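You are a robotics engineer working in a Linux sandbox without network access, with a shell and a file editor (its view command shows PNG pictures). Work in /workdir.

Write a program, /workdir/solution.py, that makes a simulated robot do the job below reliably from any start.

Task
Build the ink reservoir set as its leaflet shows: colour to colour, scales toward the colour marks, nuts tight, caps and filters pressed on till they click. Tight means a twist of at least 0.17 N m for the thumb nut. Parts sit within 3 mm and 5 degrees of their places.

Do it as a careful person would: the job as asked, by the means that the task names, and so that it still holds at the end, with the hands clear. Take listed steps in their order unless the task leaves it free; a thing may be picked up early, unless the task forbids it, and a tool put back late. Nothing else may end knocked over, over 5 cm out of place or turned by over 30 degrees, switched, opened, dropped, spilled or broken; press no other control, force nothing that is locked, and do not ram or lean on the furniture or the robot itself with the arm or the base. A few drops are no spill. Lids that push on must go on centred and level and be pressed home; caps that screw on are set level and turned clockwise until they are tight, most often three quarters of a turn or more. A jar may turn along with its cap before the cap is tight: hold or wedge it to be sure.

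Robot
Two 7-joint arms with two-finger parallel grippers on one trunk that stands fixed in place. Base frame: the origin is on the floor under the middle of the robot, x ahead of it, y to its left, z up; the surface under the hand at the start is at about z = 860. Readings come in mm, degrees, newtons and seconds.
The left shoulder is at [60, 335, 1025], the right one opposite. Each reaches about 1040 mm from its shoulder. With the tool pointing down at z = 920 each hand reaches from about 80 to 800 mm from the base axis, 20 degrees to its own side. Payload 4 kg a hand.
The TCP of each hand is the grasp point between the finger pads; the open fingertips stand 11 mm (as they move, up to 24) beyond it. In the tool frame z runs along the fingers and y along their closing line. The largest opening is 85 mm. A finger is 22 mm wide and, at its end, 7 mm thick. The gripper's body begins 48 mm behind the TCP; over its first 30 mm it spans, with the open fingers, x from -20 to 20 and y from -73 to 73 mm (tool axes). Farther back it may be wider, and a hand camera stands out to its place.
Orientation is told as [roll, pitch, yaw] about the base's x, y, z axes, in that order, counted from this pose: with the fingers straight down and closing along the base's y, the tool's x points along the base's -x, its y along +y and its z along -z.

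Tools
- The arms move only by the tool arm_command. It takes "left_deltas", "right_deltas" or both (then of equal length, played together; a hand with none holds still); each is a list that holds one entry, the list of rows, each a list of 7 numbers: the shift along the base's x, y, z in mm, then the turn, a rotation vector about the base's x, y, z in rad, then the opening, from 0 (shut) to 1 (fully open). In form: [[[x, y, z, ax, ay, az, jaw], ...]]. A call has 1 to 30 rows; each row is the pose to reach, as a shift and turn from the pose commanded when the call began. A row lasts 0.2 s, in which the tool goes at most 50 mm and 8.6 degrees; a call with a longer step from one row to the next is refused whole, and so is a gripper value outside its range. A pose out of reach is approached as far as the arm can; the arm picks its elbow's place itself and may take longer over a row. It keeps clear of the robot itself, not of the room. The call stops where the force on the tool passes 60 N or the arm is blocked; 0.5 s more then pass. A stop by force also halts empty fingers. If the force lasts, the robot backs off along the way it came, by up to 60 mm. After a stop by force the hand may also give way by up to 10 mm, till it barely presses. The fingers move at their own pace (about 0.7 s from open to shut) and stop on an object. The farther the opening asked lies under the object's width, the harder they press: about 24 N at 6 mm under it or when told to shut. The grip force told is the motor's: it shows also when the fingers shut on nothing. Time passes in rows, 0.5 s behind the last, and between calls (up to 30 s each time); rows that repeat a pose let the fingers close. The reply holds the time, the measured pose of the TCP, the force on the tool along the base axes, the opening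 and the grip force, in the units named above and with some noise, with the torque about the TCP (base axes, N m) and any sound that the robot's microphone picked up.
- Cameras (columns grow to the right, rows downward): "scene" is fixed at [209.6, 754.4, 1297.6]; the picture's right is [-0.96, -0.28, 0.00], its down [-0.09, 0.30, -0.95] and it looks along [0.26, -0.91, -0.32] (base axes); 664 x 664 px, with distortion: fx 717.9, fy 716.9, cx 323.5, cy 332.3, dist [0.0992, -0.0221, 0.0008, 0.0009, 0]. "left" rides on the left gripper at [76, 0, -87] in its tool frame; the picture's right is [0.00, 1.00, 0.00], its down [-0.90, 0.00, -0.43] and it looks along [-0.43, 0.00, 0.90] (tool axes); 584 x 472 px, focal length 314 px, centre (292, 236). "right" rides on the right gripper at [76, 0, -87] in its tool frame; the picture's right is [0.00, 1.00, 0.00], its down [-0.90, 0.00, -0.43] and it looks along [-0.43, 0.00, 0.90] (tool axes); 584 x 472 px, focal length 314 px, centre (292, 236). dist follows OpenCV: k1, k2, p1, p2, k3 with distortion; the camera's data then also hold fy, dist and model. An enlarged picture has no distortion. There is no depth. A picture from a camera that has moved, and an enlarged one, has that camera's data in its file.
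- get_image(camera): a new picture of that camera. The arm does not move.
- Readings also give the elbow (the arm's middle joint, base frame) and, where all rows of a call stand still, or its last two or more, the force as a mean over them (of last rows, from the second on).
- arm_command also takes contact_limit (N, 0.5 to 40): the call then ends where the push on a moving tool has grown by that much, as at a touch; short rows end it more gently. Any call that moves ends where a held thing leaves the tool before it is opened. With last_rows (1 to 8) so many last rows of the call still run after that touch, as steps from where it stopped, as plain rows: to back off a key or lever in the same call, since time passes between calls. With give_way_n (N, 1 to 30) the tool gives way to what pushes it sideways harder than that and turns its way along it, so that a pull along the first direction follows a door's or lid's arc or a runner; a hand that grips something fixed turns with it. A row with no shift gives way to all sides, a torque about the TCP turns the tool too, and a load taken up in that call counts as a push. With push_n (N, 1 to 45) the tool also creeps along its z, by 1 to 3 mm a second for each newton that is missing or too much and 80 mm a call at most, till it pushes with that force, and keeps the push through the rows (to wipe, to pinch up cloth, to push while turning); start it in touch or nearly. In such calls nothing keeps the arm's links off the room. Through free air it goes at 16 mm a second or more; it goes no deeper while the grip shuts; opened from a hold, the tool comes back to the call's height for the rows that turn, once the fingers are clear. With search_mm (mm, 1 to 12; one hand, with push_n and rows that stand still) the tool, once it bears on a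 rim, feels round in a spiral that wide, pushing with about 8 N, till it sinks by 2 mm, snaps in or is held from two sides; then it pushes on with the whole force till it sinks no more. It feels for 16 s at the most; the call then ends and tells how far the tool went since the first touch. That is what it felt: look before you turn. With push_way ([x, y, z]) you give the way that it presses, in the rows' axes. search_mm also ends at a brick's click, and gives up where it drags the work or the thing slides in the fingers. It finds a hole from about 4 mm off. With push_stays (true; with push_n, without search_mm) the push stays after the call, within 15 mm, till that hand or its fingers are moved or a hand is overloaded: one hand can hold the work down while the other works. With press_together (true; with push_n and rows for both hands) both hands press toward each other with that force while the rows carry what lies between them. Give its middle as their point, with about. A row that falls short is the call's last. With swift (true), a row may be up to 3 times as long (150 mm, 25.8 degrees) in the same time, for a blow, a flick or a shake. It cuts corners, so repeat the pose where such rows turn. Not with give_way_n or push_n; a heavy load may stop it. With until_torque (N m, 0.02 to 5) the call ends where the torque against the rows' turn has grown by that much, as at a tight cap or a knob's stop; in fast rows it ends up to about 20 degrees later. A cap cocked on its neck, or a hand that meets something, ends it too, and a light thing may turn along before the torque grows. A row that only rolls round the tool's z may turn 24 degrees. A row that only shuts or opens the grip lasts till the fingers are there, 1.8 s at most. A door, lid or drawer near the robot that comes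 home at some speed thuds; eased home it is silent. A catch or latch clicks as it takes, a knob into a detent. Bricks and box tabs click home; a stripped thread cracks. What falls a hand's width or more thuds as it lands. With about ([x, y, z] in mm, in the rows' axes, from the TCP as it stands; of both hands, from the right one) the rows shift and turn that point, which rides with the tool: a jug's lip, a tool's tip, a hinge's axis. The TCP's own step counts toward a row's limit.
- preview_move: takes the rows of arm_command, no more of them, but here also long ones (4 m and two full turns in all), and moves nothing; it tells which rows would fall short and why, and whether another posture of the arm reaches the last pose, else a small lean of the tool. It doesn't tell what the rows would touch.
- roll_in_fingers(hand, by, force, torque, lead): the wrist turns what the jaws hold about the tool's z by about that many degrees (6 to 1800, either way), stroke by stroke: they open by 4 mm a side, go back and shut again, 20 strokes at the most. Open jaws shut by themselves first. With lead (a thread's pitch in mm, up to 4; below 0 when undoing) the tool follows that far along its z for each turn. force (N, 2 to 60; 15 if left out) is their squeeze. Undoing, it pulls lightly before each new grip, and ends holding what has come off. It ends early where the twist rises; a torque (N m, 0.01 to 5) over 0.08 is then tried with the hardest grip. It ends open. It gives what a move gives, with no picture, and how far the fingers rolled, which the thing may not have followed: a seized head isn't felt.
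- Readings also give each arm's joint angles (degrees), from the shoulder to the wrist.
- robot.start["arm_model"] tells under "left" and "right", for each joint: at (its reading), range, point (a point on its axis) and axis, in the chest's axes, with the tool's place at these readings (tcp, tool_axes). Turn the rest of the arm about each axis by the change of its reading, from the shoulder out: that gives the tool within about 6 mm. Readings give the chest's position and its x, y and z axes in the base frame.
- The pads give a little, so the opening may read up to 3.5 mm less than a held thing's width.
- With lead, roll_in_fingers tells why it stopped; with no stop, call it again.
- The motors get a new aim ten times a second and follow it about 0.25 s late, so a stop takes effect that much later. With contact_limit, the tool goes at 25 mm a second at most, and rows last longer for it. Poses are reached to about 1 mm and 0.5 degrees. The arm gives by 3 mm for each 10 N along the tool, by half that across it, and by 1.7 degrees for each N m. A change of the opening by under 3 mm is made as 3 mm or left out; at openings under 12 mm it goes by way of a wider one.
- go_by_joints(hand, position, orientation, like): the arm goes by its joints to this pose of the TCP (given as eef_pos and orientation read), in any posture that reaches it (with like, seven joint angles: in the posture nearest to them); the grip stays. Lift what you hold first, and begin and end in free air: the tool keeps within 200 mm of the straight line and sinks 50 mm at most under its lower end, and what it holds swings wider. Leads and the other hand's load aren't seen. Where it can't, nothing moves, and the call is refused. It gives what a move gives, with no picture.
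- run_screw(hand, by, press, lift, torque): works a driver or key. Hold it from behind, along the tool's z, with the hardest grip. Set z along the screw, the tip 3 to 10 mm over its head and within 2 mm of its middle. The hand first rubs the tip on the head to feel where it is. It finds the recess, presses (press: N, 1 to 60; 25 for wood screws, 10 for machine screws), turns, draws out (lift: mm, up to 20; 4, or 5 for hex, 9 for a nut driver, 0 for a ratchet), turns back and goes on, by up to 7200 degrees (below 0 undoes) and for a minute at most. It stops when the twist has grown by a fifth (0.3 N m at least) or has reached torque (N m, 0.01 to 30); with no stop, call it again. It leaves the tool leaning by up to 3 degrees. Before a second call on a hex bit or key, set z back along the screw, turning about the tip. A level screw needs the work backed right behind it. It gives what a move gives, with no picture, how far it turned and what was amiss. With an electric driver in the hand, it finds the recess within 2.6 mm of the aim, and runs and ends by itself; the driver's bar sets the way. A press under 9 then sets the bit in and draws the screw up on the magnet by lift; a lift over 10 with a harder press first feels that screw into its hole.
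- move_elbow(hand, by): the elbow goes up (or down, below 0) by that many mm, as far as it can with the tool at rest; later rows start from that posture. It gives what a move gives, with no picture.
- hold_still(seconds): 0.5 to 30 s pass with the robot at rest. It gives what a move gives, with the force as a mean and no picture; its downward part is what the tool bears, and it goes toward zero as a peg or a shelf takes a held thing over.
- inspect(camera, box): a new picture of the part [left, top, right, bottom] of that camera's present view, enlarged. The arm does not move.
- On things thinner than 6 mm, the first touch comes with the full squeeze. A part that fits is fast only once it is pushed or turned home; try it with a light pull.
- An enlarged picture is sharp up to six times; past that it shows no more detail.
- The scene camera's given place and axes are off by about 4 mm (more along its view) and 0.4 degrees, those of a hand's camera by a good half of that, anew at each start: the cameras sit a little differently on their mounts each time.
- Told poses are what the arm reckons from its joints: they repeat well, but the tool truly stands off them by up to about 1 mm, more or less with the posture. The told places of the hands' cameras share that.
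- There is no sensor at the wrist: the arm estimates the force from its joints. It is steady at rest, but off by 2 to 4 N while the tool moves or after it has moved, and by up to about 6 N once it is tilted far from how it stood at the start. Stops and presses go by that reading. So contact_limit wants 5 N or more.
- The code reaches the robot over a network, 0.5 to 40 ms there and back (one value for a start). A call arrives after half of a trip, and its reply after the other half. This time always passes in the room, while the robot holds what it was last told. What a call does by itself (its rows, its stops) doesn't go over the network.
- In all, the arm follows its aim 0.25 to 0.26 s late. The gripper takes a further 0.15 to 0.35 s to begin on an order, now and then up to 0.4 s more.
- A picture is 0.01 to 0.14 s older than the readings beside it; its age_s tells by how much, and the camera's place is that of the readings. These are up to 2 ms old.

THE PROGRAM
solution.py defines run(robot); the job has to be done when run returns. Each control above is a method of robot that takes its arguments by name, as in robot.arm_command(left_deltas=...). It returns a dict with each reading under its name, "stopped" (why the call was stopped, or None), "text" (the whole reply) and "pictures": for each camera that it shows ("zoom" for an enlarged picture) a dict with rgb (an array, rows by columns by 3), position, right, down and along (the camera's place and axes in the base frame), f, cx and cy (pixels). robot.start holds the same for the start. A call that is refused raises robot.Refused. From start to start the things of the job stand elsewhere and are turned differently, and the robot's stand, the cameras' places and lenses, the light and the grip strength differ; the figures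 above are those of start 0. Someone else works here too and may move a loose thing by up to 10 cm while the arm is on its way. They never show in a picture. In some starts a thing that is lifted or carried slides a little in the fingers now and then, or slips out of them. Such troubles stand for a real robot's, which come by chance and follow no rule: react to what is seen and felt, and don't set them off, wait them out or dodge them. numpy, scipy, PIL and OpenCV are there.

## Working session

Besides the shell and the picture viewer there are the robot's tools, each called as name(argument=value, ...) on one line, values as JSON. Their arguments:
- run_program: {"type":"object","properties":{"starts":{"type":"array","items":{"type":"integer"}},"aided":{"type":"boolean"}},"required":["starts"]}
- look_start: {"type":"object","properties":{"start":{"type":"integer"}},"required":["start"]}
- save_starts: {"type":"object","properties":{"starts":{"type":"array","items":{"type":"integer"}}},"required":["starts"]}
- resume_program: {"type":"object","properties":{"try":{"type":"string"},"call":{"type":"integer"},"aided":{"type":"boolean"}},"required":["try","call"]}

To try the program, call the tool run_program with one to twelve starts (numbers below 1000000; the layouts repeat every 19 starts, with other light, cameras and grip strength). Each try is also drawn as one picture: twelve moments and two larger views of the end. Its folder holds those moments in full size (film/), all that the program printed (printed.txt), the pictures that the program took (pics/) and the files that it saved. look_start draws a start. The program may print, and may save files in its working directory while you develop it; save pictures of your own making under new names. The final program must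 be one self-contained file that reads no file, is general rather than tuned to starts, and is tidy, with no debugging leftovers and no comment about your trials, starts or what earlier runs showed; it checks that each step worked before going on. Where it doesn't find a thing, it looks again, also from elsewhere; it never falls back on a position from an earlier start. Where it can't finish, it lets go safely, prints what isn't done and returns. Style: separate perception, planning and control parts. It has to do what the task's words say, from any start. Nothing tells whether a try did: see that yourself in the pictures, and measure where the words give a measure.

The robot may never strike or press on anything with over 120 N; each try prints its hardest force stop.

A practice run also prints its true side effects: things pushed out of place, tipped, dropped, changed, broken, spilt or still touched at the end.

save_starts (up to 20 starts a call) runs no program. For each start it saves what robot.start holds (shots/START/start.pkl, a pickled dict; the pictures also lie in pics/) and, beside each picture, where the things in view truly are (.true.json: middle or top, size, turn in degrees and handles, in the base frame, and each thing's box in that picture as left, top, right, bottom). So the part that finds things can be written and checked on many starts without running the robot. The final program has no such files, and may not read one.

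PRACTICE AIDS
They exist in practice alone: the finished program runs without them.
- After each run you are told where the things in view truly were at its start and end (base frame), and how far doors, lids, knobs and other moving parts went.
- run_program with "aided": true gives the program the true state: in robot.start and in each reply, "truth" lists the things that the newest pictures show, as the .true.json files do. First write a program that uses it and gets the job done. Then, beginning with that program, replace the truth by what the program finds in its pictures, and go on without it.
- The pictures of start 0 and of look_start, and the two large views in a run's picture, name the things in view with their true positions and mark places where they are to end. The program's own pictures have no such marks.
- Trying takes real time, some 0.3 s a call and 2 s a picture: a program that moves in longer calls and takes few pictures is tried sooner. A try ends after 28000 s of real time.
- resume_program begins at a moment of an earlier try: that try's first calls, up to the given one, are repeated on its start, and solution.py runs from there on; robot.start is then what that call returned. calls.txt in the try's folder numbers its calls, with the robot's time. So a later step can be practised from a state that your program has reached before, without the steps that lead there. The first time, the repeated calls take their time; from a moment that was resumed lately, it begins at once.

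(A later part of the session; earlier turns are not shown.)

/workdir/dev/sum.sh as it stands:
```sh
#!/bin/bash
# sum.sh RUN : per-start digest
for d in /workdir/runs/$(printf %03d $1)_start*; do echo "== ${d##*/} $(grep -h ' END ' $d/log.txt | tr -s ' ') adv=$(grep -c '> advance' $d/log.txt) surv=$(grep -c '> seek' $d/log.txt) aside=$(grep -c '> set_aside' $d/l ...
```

run_program(starts=[57,58,60,62,66,71])

```text
start 57: the program ran to its end; ended at 1614 s after 1050 calls; force stops 0; side effects: none; picture: runs/040_start57/film.png
truly, at the start (base frame, mm): port seal middle [402.0, 18.0, 865.0], turned -92.0 degrees; black reservoir middle [633.0, 133.0, 910.0], turned 165.0 degrees; port seal middle [411.0, -75.0, 868.0], turned -106.0 degrees; blue reservoir middle [459.0, 139.0, 910.0], turned 26.0 degrees; port seal middle [532.0, -47.0, 871.0], turned -104.0 degrees; pink reservoir middle [616.0, 215.0, 910.0], turned -88.0 degrees; port seal middle [505.0, -266.0, 871.0], turned -104.0 degrees; yellow reservoir middle [536.0, 199.0, 910.0], turned 31.0 degrees; strap bar middle [461.0, -50.0, 878.0], turned -90.0 degrees; thumb nut middle [690.0, -313.0, 867.0], turned -104.0 degrees; thumb nut middle [688.0, -263.0, 867.0], turned -62.0 degrees; black filler cap middle [637.0, -291.0, 873.0], turned 162.0 degrees; blue filler cap middle [508.0, -181.0, 873.0], turned -35.0 degrees; pink filler cap middle [572.0, -299.0, 873.0], turned 170.0 degrees; yellow filler cap middle [442.0, -320.0, 873.0], turned -103.0 degrees; black vent filter middle [411.0, -182.0, 870.0], turned -23.0 degrees
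truly, at the end (base frame, mm): black reservoir middle [605.0, 25.0, 915.0], turned -90.0 degrees; blue reservoir middle [605.0, -24.0, 915.0], turned -90.0 degrees; pink reservoir middle [605.0, -74.0, 915.0], turned -90.0 degrees; yellow reservoir middle [605.0, -124.0, 915.0], turned -90.0 degrees; strap bar middle [610.0, -50.0, 947.0], turned -90.0 degrees; thumb nut middle [609.0, -165.0, 958.0], turned -119.0 degrees; thumb nut middle [609.0, 67.0, 958.0], turned -86.0 degrees; black filler cap middle [589.0, 25.0, 950.0], turned -132.0 degrees; blue filler cap middle [588.0, -24.0, 950.0], turned -35.0 degrees; pink filler cap middle [589.0, -74.0, 950.0], turned -160.0 degrees; yellow filler cap middle [589.0, -124.0, 950.0], turned -102.0 degrees; black vent filter middle [625.0, 25.0, 962.0], turned -129.0 degrees; blue vent filter middle [625.0, -24.0, 962.0], turned -63.0 degrees; pink vent filter middle [625.0, -74.0, 962.0], turned -138.0 degrees; yellow vent filter middle [625.0, -124.0, 962.0], turned 81.0 degrees; teal t-shirt middle [558.0, 380.0, 882.0], its own corners (two of the hem, then the upper outer ends) [[507.0, 357.0, 863.0], [562.0, 386.0, 862.0], [590.0, 318.0, 861.0], [514.0, 495.0, 861.0]], the middle of its top edge [603.0, 415.0, 862.0], 22% lying open

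start 58: the program ran to its end; ended at 3635 s after 1831 calls; force stops 0; side effects: none; picture: runs/040_start58/film.png
truly, at the start (base frame, mm): port seal middle [561.0, 124.0, 871.0], turned 76.0 degrees; black reservoir middle [616.0, 135.0, 910.0], turned -96.0 degrees; port seal middle [501.0, 92.0, 871.0], turned 162.0 degrees; blue reservoir middle [463.0, 156.0, 910.0], turned -15.0 degrees; port seal middle [408.0, -126.0, 865.0], turned 13.0 degrees; pink reservoir middle [616.0, 215.0, 910.0], turned -88.0 degrees; port seal middle [620.0, -237.0, 871.0], turned 29.0 degrees; yellow reservoir middle [535.0, 224.0, 910.0], turned 83.0 degrees; strap bar middle [461.0, -50.0, 878.0], turned -90.0 degrees; thumb nut middle [585.0, -296.0, 873.0], turned 31.0 degrees; thumb nut middle [689.0, -176.0, 867.0], turned -7.0 degrees; black filler cap middle [494.0, -274.0, 873.0], turned 129.0 degrees; blue filler cap middle [522.0, -187.0, 873.0], turned 139.0 degrees; pink filler cap middle [690.0, -103.0, 867.0], turned -67.0 degrees; yellow filler cap middle [635.0, -334.0, 873.0], turned -73.0 degrees; black vent filter middle [432.0, -290.0, 876.0], turned 16.0 degrees
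truly, at the end (base frame, mm): black reservoir middle [605.0, 25.0, 915.0], turned -90.0 degrees; blue reservoir middle [604.0, -25.0, 915.0], turned -89.0 degrees; pink reservoir middle [604.0, -75.0, 915.0], turned -90.0 degrees; yellow reservoir middle [605.0, -124.0, 915.0], turned -90.0 degrees; strap bar middle [608.0, -51.0, 947.0], turned 90.0 degrees; thumb nut middle [608.0, -166.0, 958.0], turned -6.0 degrees; thumb nut middle [608.0, 66.0, 958.0], turned -52.0 degrees; black filler cap middle [589.0, 26.0, 950.0], turned 133.0 degrees; blue filler cap middle [587.0, -26.0, 950.0], turned 154.0 degrees; pink filler cap middle [246.0, 28.0, 867.0], turned -61.0 degrees; yellow filler cap middle [588.0, -124.0, 950.0], turned 3.0 degrees; black vent filter middle [432.0, -290.0, 876.0], turned 16.0 degrees; blue vent filter middle [404.0, -7.0, 870.0], turned 32.0 degrees; pink vent filter middle [304.0, -51.0, 870.0], turned -127.0 degrees; yellow vent filter middle [510.0, -318.0, 876.0], turned -101.0 degrees; reservoir holder middle [604.0, -50.0, 915.0], turned -90.0 degrees
CRASH Traceback (most recent call last):
  File "solution.py", line 2522, in run
    try: _run(Spy(robot))
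         ~~~~^^^^^^^^^^^^
  File "solution.py", line 2426, in run
    builder.build()
    ~~~~~~~~~~~~~^^
  File "solution.py", line 2196, in build
    self.recover()
    ~~~~~~~~~~~~^^
  File "solution.py", line 2508, in recover
    if time.time()-T0>(1200 if 'RESUME' in globals() else 3000): raise RuntimeError('dev time limit')
                                                                 ^^^^^^^^^^^^^^^^^^^^^^^^^^^^^^^^^^^^
RuntimeError: dev time limit

start 60: the program ran to its end; ended at 1573 s after 971 calls; force stops 0; side effects: none; picture: runs/040_start60/film.png
truly, at the start (base frame, mm): port seal middle [691.0, 212.0, 865.0], turned -170.0 degrees; black reservoir middle [626.0, 131.0, 910.0], turned -75.0 degrees; port seal middle [506.0, 146.0, 871.0], turned -29.0 degrees; blue reservoir middle [516.0, 90.0, 910.0], turned 99.0 degrees; port seal middle [439.0, 202.0, 871.0], turned 7.0 degrees; pink reservoir middle [616.0, 215.0, 910.0], turned -88.0 degrees; port seal middle [559.0, 212.0, 871.0], turned 17.0 degrees; yellow reservoir middle [506.0, 215.0, 910.0], turned -84.0 degrees; strap bar middle [461.0, -50.0, 878.0], turned -90.0 degrees; thumb nut middle [533.0, -172.0, 873.0], turned -76.0 degrees; thumb nut middle [401.0, -238.0, 867.0], turned -109.0 degrees; black filler cap middle [703.0, -22.0, 867.0], turned 94.0 degrees; blue filler cap middle [654.0, -218.0, 873.0], turned -62.0 degrees; pink filler cap middle [450.0, -215.0, 873.0], turned 87.0 degrees; yellow filler cap middle [600.0, -290.0, 873.0], turned 57.0 degrees; black vent filter middle [495.0, -11.0, 876.0], turned 27.0 degrees
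truly, at the end (base frame, mm): black reservoir middle [605.0, 24.0, 915.0], turned -90.0 degrees; blue reservoir middle [604.0, -25.0, 915.0], turned -90.0 degrees; pink reservoir middle [605.0, -74.0, 915.0], turned -90.0 degrees; yellow reservoir middle [605.0, -125.0, 915.0], turned -90.0 degrees; strap bar middle [609.0, -49.0, 947.0], turned -90.0 degrees; thumb nut middle [608.0, -166.0, 958.0], turned 125.0 degrees; thumb nut middle [608.0, 66.0, 958.0], turned -130.0 degrees; black filler cap middle [589.0, 24.0, 950.0], turned -133.0 degrees; blue filler cap middle [588.0, -25.0, 950.0], turned -45.0 degrees; pink filler cap middle [588.0, -74.0, 950.0], turned 86.0 degrees; yellow filler cap middle [589.0, -125.0, 950.0], turned 58.0 degrees; black vent filter middle [625.0, 24.0, 962.0], turned 26.0 degrees; blue vent filter middle [624.0, -25.0, 962.0], turned -92.0 degrees; pink vent filter middle [625.0, -74.0, 962.0], turned 93.0 degrees; yellow vent filter middle [625.0, -125.0, 962.0], turned 164.0 degrees; teal t-shirt middle [558.0, 380.0, 882.0], its own corners (two of the hem, then the upper outer ends) [[507.0, 357.0, 863.0], [562.0, 386.0, 862.0], [590.0, 318.0, 861.0], [514.0, 495.0, 861.0]], the middle of its top edge [603.0, 415.0, 862.0], 22% lying open

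start 62: the program ran to its end; ended at 1473 s after 929 calls; force stops 0; side effects: none; picture: runs/040_start62/film.png
truly, at the start (base frame, mm): port seal middle [405.0, 203.0, 865.0], turned -101.0 degrees; black reservoir middle [616.0, 135.0, 910.0], turned -96.0 degrees; port seal middle [522.0, -145.0, 871.0], turned 18.0 degrees; blue reservoir middle [517.0, 76.0, 910.0], turned -172.0 degrees; port seal middle [599.0, -247.0, 871.0], turned -33.0 degrees; pink reservoir middle [616.0, 215.0, 910.0], turned -88.0 degrees; port seal middle [452.0, 120.0, 871.0], turned 11.0 degrees; yellow reservoir middle [525.0, 192.0, 910.0], turned -43.0 degrees; strap bar middle [461.0, -50.0, 878.0], turned -90.0 degrees; thumb nut middle [658.0, -336.0, 873.0], turned -4.0 degrees; thumb nut middle [551.0, -238.0, 873.0], turned -23.0 degrees; black filler cap middle [537.0, -321.0, 873.0], turned 31.0 degrees; blue filler cap middle [498.0, -24.0, 873.0], turned 98.0 degrees; pink filler cap middle [436.0, -332.0, 873.0], turned -104.0 degrees; yellow filler cap middle [596.0, -303.0, 873.0], turned -173.0 degrees; black vent filter middle [478.0, -297.0, 876.0], turned 130.0 degrees
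truly, at the end (base frame, mm): black reservoir middle [605.0, 25.0, 915.0], turned -90.0 degrees; blue reservoir middle [605.0, -26.0, 915.0], turned -90.0 degrees; pink reservoir middle [605.0, -75.0, 915.0], turned -90.0 degrees; yellow reservoir middle [605.0, -125.0, 915.0], turned -90.0 degrees; strap bar middle [608.0, -50.0, 947.0], turned -90.0 degrees; thumb nut middle [608.0, -166.0, 958.0], turned -35.0 degrees; thumb nut middle [608.0, 66.0, 958.0], turned -53.0 degrees; black filler cap middle [588.0, 25.0, 950.0], turned 30.0 degrees; blue filler cap middle [588.0, -26.0, 950.0], turned 98.0 degrees; pink filler cap middle [588.0, -75.0, 950.0], turned 75.0 degrees; yellow filler cap middle [588.0, -125.0, 950.0], turned -158.0 degrees; black vent filter middle [625.0, 25.0, 962.0], turned 129.0 degrees; blue vent filter middle [625.0, -26.0, 962.0], turned -111.0 degrees; pink vent filter middle [625.0, -75.0, 962.0], turned -55.0 degrees; yellow vent filter middle [625.0, -125.0, 962.0], turned 30.0 degrees; teal t-shirt middle [558.0, 380.0, 882.0], its own corners (two of the hem, then the upper outer ends) [[507.0, 357.0, 863.0], [562.0, 386.0, 862.0], [590.0, 318.0, 861.0], [514.0, 495.0, 861.0]], the middle of its top edge [603.0, 415.0, 862.0], 22% lying open

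start 66: the program ran to its end; ended at 1948 s after 1215 calls; force stops 0; side effects: none; picture: runs/040_start66/film.png
truly, at the start (base frame, mm): port seal middle [555.0, -297.0, 871.0], turned 7.0 degrees; black reservoir middle [616.0, 135.0, 910.0], turned -96.0 degrees; port seal middle [689.0, 114.0, 865.0], turned -105.0 degrees; blue reservoir middle [499.0, 117.0, 910.0], turned 92.0 degrees; port seal middle [682.0, 228.0, 865.0], turned 16.0 degrees; pink reservoir middle [588.0, 218.0, 910.0], turned 125.0 degrees; port seal middle [408.0, -153.0, 865.0], turned -73.0 degrees; yellow reservoir middle [506.0, 215.0, 910.0], turned -84.0 degrees; strap bar middle [461.0, -50.0, 878.0], turned -90.0 degrees; thumb nut middle [685.0, -182.0, 867.0], turned 102.0 degrees; thumb nut middle [466.0, -342.0, 873.0], turned 154.0 degrees; black filler cap middle [454.0, -241.0, 873.0], turned 8.0 degrees; blue filler cap middle [402.0, -335.0, 867.0], turned 138.0 degrees; pink filler cap middle [689.0, 2.0, 867.0], turned 27.0 degrees; yellow filler cap middle [690.0, -285.0, 867.0], turned 33.0 degrees; black vent filter middle [498.0, -92.0, 876.0], turned 91.0 degrees
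truly, at the end (base frame, mm): black reservoir middle [604.0, 26.0, 915.0], turned -89.0 degrees; blue reservoir middle [605.0, -25.0, 915.0], turned -90.0 degrees; pink reservoir middle [605.0, -75.0, 915.0], turned -90.0 degrees; yellow reservoir middle [605.0, -125.0, 915.0], turned -90.0 degrees; strap bar middle [608.0, -50.0, 947.0], turned -90.0 degrees; thumb nut middle [609.0, -165.0, 958.0], turned 132.0 degrees; thumb nut middle [608.0, 66.0, 958.0], turned -145.0 degrees; black filler cap middle [588.0, 26.0, 950.0], turned 25.0 degrees; blue filler cap middle [588.0, -25.0, 950.0], turned 139.0 degrees; pink filler cap middle [588.0, -75.0, 950.0], turned 57.0 degrees; yellow filler cap middle [588.0, -125.0, 950.0], turned 33.0 degrees; black vent filter middle [624.0, 26.0, 962.0], turned 92.0 degrees; blue vent filter middle [625.0, -25.0, 962.0], turned 14.0 degrees; pink vent filter middle [625.0, -75.0, 962.0], turned -17.0 degrees; yellow vent filter middle [625.0, -125.0, 962.0], turned -10.0 degrees; teal t-shirt middle [558.0, 380.0, 882.0], its own corners (two of the hem, then the upper outer ends) [[507.0, 357.0, 863.0], [562.0, 386.0, 862.0], [590.0, 318.0, 861.0], [514.0, 495.0, 861.0]], the middle of its top edge [603.0, 415.0, 862.0], 22% lying open

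start 71: the program ran to its end; ended at 1584 s after 952 calls; force stops 0; side effects: none; picture: runs/040_start71/film.png
truly, at the start (base frame, mm): port seal middle [411.0, 79.0, 865.0], turned -6.0 degrees; black reservoir middle [616.0, 135.0, 910.0], turned -96.0 degrees; port seal middle [402.0, -147.0, 865.0], turned 134.0 degrees; blue reservoir middle [545.0, 131.0, 910.0], turned 21.0 degrees; port seal middle [541.0, -261.0, 871.0], turned 37.0 degrees; pink reservoir middle [643.0, 214.0, 910.0], turned -177.0 degrees; port seal middle [592.0, -291.0, 871.0], turned 35.0 degrees; yellow reservoir middle [480.0, 218.0, 910.0], turned -56.0 degrees; strap bar middle [461.0, -50.0, 878.0], turned -90.0 degrees; thumb nut middle [653.0, -221.0, 873.0], turned 67.0 degrees; thumb nut middle [402.0, -31.0, 867.0], turned -11.0 degrees; black filler cap middle [440.0, -241.0, 873.0], turned 168.0 degrees; blue filler cap middle [497.0, -174.0, 873.0], turned -28.0 degrees; pink filler cap middle [480.0, -215.0, 873.0], turned -107.0 degrees; yellow filler cap middle [689.0, -156.0, 867.0], turned 42.0 degrees; black vent filter middle [660.0, -284.0, 876.0], turned -81.0 degrees
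truly, at the end (base frame, mm): black reservoir middle [605.0, 25.0, 915.0], turned -90.0 degrees; blue reservoir middle [604.0, -25.0, 915.0], turned -90.0 degrees; pink reservoir middle [604.0, -74.0, 915.0], turned -90.0 degrees; yellow reservoir middle [605.0, -125.0, 915.0], turned -90.0 degrees; strap bar middle [608.0, -49.0, 947.0], turned -90.0 degrees; thumb nut middle [608.0, -166.0, 958.0], turned -80.0 degrees; thumb nut middle [608.0, 66.0, 958.0], turned -38.0 degrees; black filler cap middle [588.0, 25.0, 950.0], turned -10.0 degrees; blue filler cap middle [587.0, -25.0, 950.0], turned -58.0 degrees; pink filler cap middle [587.0, -75.0, 950.0], turned -92.0 degrees; yellow filler cap middle [588.0, -125.0, 950.0], turned 58.0 degrees; black vent filter middle [625.0, 25.0, 962.0], turned -96.0 degrees; blue vent filter middle [624.0, -24.0, 962.0], turned 102.0 degrees; pink vent filter middle [624.0, -74.0, 962.0], turned -53.0 degrees; yellow vent filter middle [625.0, -125.0, 962.0], turned 156.0 degrees; teal t-shirt middle [558.0, 380.0, 882.0], its own corners (two of the hem, then the upper outer ends) [[507.0, 357.0, 863.0], [562.0, 386.0, 862.0], [590.0, 318.0, 861.0], [514.0, 495.0, 861.0]], the middle of its top edge [603.0, 415.0, 862.0], 22% lying open
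```

```bash
cd /workdir; dev/sum.sh 40 12; cat dev/lg.sh; grep -n "pink filler" runs/040_start58/log.txt | head -60 | cut -c1-220
```

```text
== 040_start57 1050 1614 END real 1634 s adv=34 surv=1 aside=2 press=0
      1 STOP stopped in row 5 (right hand): the held thing left the tool
      1 STOP stopped in row 5 (right hand): it sank and bears again, or is held from two sides
      1 PRINT Trying again: the yellow vent filter has shifted in the fingers.
      1 PRINT Trying again: the thumb nut is not on its seat.
      1 PRINT Trying again: the right arm was stopped in row 5 (right hand): the held thing left the tool; the command
      1 PRINT Trying again: the black filler cap has shifted in the fingers.
== 040_start58 1831 3632 END real 3025 s adv=41 surv=11 aside=24 press=0
      1 TXT heard: thud
      1 STOP stopped in row 5 (left hand): it sank and bears again, or is held from two sides
      1 STOP stopped in row 2 (right hand): the held thing left the tool
      1 STOP stopped in row 1 (right hand): the held thing left the tool
      1 PRINT Trying again: the strap bar has shifted in the fingers.
      1 PRINT Trying again: the right arm was stopped in row 2 (right hand): the held thing left the tool; the command
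== 040_start60  971 1573 END real 1692 s adv=20 surv=0 aside=2 press=0
      1 STOP stopped in row 10 (right hand): it sank and bears again, or is held from two sides
== 040_start62  929 1473 END real 1495 s adv=20 surv=0 aside=0 press=0
      1 STOP stopped in row 1 (left hand): the held thing left the tool
== 040_start66 1215 1948 END real 1870 s adv=30 surv=2 aside=2 press=0
      7 PRINT Trying again: the fingers did not get a nut right.
      2 STOP stopped in row 5 (left hand): it sank and bears again, or is held from two sides
      1 STOP stopped in row 3 (right hand): the held thing left the tool
      1 STOP stopped in row 10 (right hand): it sank and bears again, or is held from two sides
      1 PRINT Trying again: the right arm was stopped in row 3 (right hand): the held thing left the tool; the command
      1 PRINT Trying again: a nut does not come tight.
== 040_start71  952 1584 END real 1702 s adv=20 surv=0 aside=2 press=0
      2 STOP stopped in row 10 (right hand): it sank and bears again, or is held from two sides
      1 STOP stopped in row 5 (left hand): it sank and bears again, or is held from two sides
      1 PRINT Trying again: there is no way to take the black reservoir.
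#!/bin/bash
# lg.sh run [from [to]] : condensed log
f=/workdir/runs/$(printf %03d ${1%.*})_start${1#*.}/log.txt
awk -v a=${2:-0} -v b=${3:-99999} '($1>=a && $1<=b) || $1 !~ /^[0-9]+$/' $f | grep -Ev "(identify|check|fit_held|see_seated) .*->" --color=never > /tmp/_a; 
awk -v a=${2:-0} -v b=${3:-99999} '($1>=a && $1<=b) || $1 !~ /^[0-9]+$/' $f | awk '!/(identify|check|fit_held|see_seated|align|calibrate) / || /BAD|S0\.[0-4]|False None/' | sed -E 's/^ *([0-9]+) +[0-9]+ +/\1 /; s/held\[[^]]*\]\^//; s/\.0([],^ ])/\1/g; s/, /,/g' | cut -c1-170
16:  56   84    identify [690.5, -100.7, 867.1] -> None pink filler cap [688.8, -102.0, 860.1]^0.0  #26 (3.1s)
26:  72  101    check pink filler cap -> True [690.7, -101.9, 860.1]^0.0 n2  #38 (7.8s)
86: 207  322  > free pink filler cap
87: 207  322    > set_aside pink filler cap
88: 207  322      plan pink filler cap -> T0.9 right held[-0.0, 0.0, 27.8]^0.0 pick[691, -102, 888, 0, 0, 0] place[304, 41, 888, 0, 0, 0]  
89: 213  340      check pink filler cap -> True [690.3, -101.9, 860.1]^0.0 n3  #85 (3.7s)
92: 221  351      fit_held pink filler cap -> S0.71 [0.0, 0.4, 27.8]^0.0  w20.7 #88 
93: 221  351      > put_down pink filler cap T0.9 right held[-0.0, 0.0, 27.8]^0.0 pick[691, -102, 888, 0, 0, 0] place[304, 41, 888, 0, 0, 0]
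94: 223  352        fit_held pink filler cap -> S0.88 [0.0, 0.3, 28.3]^0.1  w20.7 #89 
95: 225  356        fit_held pink filler cap -> S0.71 [0.0, 0.1, 28.4]^0.1  w20.7 #90 
96: 227  357        fit_held pink filler cap -> S0.68 [0.0, 0.5, 28.5]^0.1  w20.7 #91 
98: 235  365        check pink filler cap -> True [303.1, 40.9, 859.9]^0.3 n1  #92 
164: 393  651    check pink filler cap -> True [302.8, 38.5, 859.9]^0.3 n1  #138 
289: 808 1379    plan pink filler cap -> T4.2 right held[-3.6, -0.0, 27.7]^10.0 pick[304, 39, 888, 0, 10, 0] place[589, -74, 971, 0, 10, 0]  (8.5s)
290: 815 1400    check pink filler cap -> False None n0  #196 
306: 848 1441    > seek pink filler cap
311: 912 1556      > comb pink filler cap [302.8, 38.5, 866.9] 0.6
316: 989 1737      > comb pink filler cap [302.8, 38.5, 866.9] 0.5
317:1008 1793    > free pink filler cap
318:1008 1793      > set_aside pink filler cap
319:1008 1793        plan pink filler cap -> None  
320:1008 1793        plan pink filler cap -> T12.4 right held[6.0, 6.9, 23.9]^84.8 pick[632, -91, 978, -90, 0, 0] place[298, 44, 894, -180, 0, 0]  
321:1013 1807        check pink filler cap -> False None n0  #255 
323:1014 1807    > seek pink filler cap
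325:1050 1873      identify [584.8, -53.8, 953.2] -> None pink filler cap [714.6, -48.8, 869.4]^79.0  #266 
326:1050 1873    > free pink filler cap
327:1050 1873      > set_aside pink filler cap
328:1050 1873        plan pink filler cap -> None  
329:1050 1873        plan pink filler cap -> T15.3 right held[4.1, -6.5, 24.9]^77.1 pick[717, -43, 895, -15, -7, 0] place[309, 44, 895, 0, 0, 0]  (7.1s)
330:1055 1891        check pink filler cap -> False None n0  #267 
332:1056 1891    > seek pink filler cap
338:1118 2004      > comb pink filler cap [714.4, -42.0, 870.7] 0.6
339:1137 2042    > free pink filler cap
340:1137 2042      > set_aside pink filler cap
341:1137 2042        plan pink filler cap -> None  
342:1137 2042        plan pink filler cap -> T16.6 left held[6.9, -0.1, 24.7]^78.2 pick[587, -50, 976, 270, 0, 0] place[304, 44, 895, 90, 0, 0]  (8.7s)
343:1143 2070        check pink filler cap -> True [577.8, -58.5, 956.8]^85.6 n1  #295 (3.7s)
345:1144 2070    > free pink filler cap
346:1144 2070      > set_aside pink filler cap
347:1144 2070        plan pink filler cap -> None  
348:1144 2070        plan pink filler cap -> T8.4 right held[-0.0, 6.9, 22.8]^85.6 pick[585, -59, 980, -270, 0, 0] place[304, 44, 894, -180, 0, 0]  (6.3s)
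349:1151 2093        check pink filler cap -> True [591.0, -76.2, 960.7]^86.9 n1  #297 (4.2s)
351:1152 2093    > free pink filler cap
352:1152 2093      > set_aside pink filler cap
353:1152 2093        plan pink filler cap -> T3.9 right held[-7.6, -0.0, 28.9]^45.0 pick[566, -77, 977, 1, -42, 0] place[312, 28, 887, -60, 45, 0]  (8.8s)
354:1159 2119        check pink filler cap -> True [559.3, -69.6, 955.9]^25.5 n1  #299 (5.0s)
356:1160 2119    plan pink filler cap -> T5.5 right held[2.4, 0.0, 27.7]^10.0 pick[565, -71, 983, -166, -15, -6] place[581, -74, 970, -180, 10, 0]  (8.3s)
357:1165 2138    check pink filler cap -> False None n0  #301 
359:1166 2138    > seek pink filler cap
364:1224 2246      > comb pink filler cap [562.3, -69.6, 962.2] 0.6
365:1228 2254    > free pink filler cap
366:1228 2254      > set_aside pink filler cap
367:1228 2254        plan pink filler cap -> T23.9 right held[0.7, -0.0, 28.0]^55.0 pick[586, -53, 977, -86, -30, 0] place[316, 21, 885, -60, 55, 0]  (4.1s)
368:1233 2274        check pink filler cap -> True [576.9, -58.2, 954.3]^88.1 n1  #322 (3.6s)
370:1234 2274    > free pink filler cap
371:1234 2274      > set_aside pink filler cap
372:1234 2274        plan pink filler cap -> None  
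373:1234 2274        plan pink filler cap -> T10.5 right held[0.1, 6.9, 23.1]^88.1 pick[584, -58, 977, -270, 0, 0] place[304, 44, 894, -180, 0, 0]  (3.3s)
374:1242 2293        check pink filler cap -> True [577.1, -74.1, 957.3]^87.2 n1  #324 (3.6s)
376:1243 2293    > free pink filler cap
```

```bash
cd /workdir; cat src/25_world.py; sed -n 1,192p src/20_kit.py | grep -n -i -E "table|tray|shelf" ; python3 dev/v.py 40.58 3 0.7 196 197 198 199 200 201
```

```text
# ======================================================================================
# What is known of the bench
# ======================================================================================

Scenery = namedtuple("Scenery", "things ground blanket low_blanket")


class World:
    def __init__(self, carrier):
        self.tray = self.carrier = carrier
        self.bays = {}
        self.parts = ([Part(SEAL, "orange") for _ in BAYS] + [Part(BAR, "pale")] + [Part(NUT, "brass") for _ in POSTS]
                      + [Part(kind, ink) for kind in (RESERVOIR, CAP, FILTER) for ink in INKS])

    @property
    def shelf(self):
        return shelf_shape().at(self.tray)

    def of_kind(self, kind):
        return [part for part in self.parts if part.kind is kind]

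    def reservoir(self, ink):
        return next(part for part in self.of_kind(RESERVOIR) if part.paint == ink)

    def missing(self):
        return [part for part in self.parts if part.pose is None and not part.grip]

    def loose(self):
        return [part for part in self.parts if part.pose is not None and not part.fitted]

    def move_carrier(self, pose):
        for part in self.parts:
            if part.fitted:
                part.pose = pose @ inverse(self.carrier) @ part.pose
        self.carrier = pose

    def things(self, without=()):
        shapes = [part.shape.at(part.pose) for part in self.parts if part.pose is not None and part not in without]
        shape = sum(shapes, fixture_shape().at(self.tray) + (NOTHING if "carrier" in without else
                                                             carrier_shape().at(self.carrier)))
        return shape[shape.half[:, 2] > 0.1]

    def scenery(self, without=()):
        """What the hands must keep clear of; the blankets cover things that may stand unseen."""
        high, low = (Shape.of([box((-300, 200), (-420, 420), (TABLE_TOP, top))]).at(self.tray) for top in (95, 6))
        return Scenery(self.things(without) + keep_out_shape().at(self.tray), ground_shape().at(self.tray), high, low)

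    def finished(self):
        """The bench as it will be when the set is built."""
        world = World(self.carrier)
        world.tray, world.bays = self.tray, self.bays
        for kind, slots in STAGES:
            for part, slot in zip(world.of_kind(kind), slots):
                part.pose = world.seat(kind, slot)
        return world

    def solids(self, without=()):
        return self.things(without) + ground_shape().at(self.tray)

    def has_surface(self, point, without=()):
        """Whether there is something to lie on close to this point, at its height."""
        solids, spots = self.solids(without), point + _circle(6, 0) * 8
        return ((solids.distance(spots - 1.5 * UP) < 0) & (solids.distance(spots + 3 * UP) > 0)).any()

    def levels(self):
        """The heights at which a loose part can lie."""
        tops = [TRAY_FLOOR, TABLE_TOP, 0.0, BAR_RESTS_TOP]
        if any(part.fitted for part in self.of_kind(RESERVOIR)):
            tops += [SHOULDER, BAR_TOP]
        return self.carrier[2, 3] + np.array(tops)

    def bears(self, part, pose):
        """Whether the part could rest so: borne all round its middle, and not sunk in anything."""
        shape = part.shape.at(pose)
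        points, normals, _ = shape[shape.half[:, 2] > 0.1].skin(4)
        gaps = self.solids(without=[part]).distance(points - 2 * normals) - 2
        borne = points[(normals[:, 2] < -0.5) & (gaps < 2)] - shape.poses[0, :3, 3]
        return gaps.min() > -2.5 and len(borne) > 0 and (borne @ _circle(8, 0).T).max(0).min() > -1

    def has_twin(self, part, pose):
        """Whether another part of this kind is known to lie just there."""
        middle = moved(pose, UP * part.kind.size[2] / 2)
        return any(other is not part and other.pose is not None and np.linalg.norm(other.middle - middle) < 9
                   for other in self.of_kind(part.kind))

    def lies_on_set(self, part):
        return (np.abs(moved(inverse(self.carrier), part.middle)[:2]) < (40, 130)).all()

    def patches(self):
        """Free points all over the tray and the table around it, at the height of a small part."""
        points = moved(self.tray, list(product(range(-285, 196, 20), range(-400, 401, 20), (0,))))
        return points[self.things().distance(points + 6 * UP) > 6]

    def seat(self, kind, slot):
        """Where such a part belongs: in the bay, on the post or on the reservoir that `slot` names."""
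        if kind in (CAP, FILTER):
            place = (*NECK, CAP_SEAT) if kind is CAP else (*VENT, FILTER_SEAT)
            return self.reservoir(slot).pose @ frame(place)
        if kind is BAR:
            return self.carrier @ frame((POSTS[0][0], 0, SHOULDER))
        if kind is NUT:
            return self.carrier @ frame((*POSTS[slot], BAR_TOP + THREAD))
        return self.carrier @ frame((0, self.bays[slot], 0))

    def spare_spots(self):
        """Places on the table in front of the tray where a part can be put down, roomiest first."""
        spots = [self.tray @ frame((x, y, TABLE_TOP)) for x in (-250, -300) for y in (0, 90, -90, 180, -180)]
        room = self.things().distance(np.array([spot[:3, 3] for spot in spots]))
        order = np.argsort([-min(r, 65) + abs(spot[1, 3]) / 40 for r, spot in zip(room, spots)])
        return [spots[i] for i in order[:2]]

15:TRAY_FLOOR, TABLE_TOP = -5.0, -11.0
16:TRAY_X, TRAY_Y = (-183.0, 67.0), (-310.0, 310.0)
18:TABLE_HEIGHT = 860.0
23:    solids = [box((-40, 40), (-129.6, 129.6), (TRAY_FLOOR, 0), "black")]
41:    """The tray's rim, the bar's rests and the carrier's stops, in the carrier's frame."""
42:    rim = (TABLE_TOP, TABLE_TOP + 10)
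44:    for side, x, y in zip((-1, 1), TRAY_X, TRAY_Y):
45:        solids += [box((x, x - 4 * side), TRAY_Y, rim), box(TRAY_X, (y, y - 4 * side), rim),
46:                   box(BAR_RESTS_X + np.array([-15, 15]), side * np.array([66, 74]), (TRAY_FLOOR, BAR_RESTS_TOP)),
47:                   box((-45, 45), side * np.array([130.5, 135]), (TRAY_FLOOR, 2))]
48:        solids += [box((x, x * 1.11), side * np.array([116, 131]), (TRAY_FLOOR, 2)) for x in (-40.5, 40.5)]
54:    return Shape.of([box((-400, 400), (-900, 900), (TABLE_TOP - 100, TABLE_TOP)),
55:                     box(TRAY_X, TRAY_Y, (TABLE_TOP - 50, TRAY_FLOOR))])
59:def shelf_shape():
60:    """The shelf behind the tray and the leaflets that lean on it, in the carrier's frame."""
67:    """Room left to the shelf and to whatever lies beside the tray."""
68:    beside = [box((-260, 200), side * np.array([350, 700]), (TABLE_TOP, TABLE_TOP + 50)) for side in (-1, 1)]
69:    return Shape.of(beside) + shelf_shape()
```

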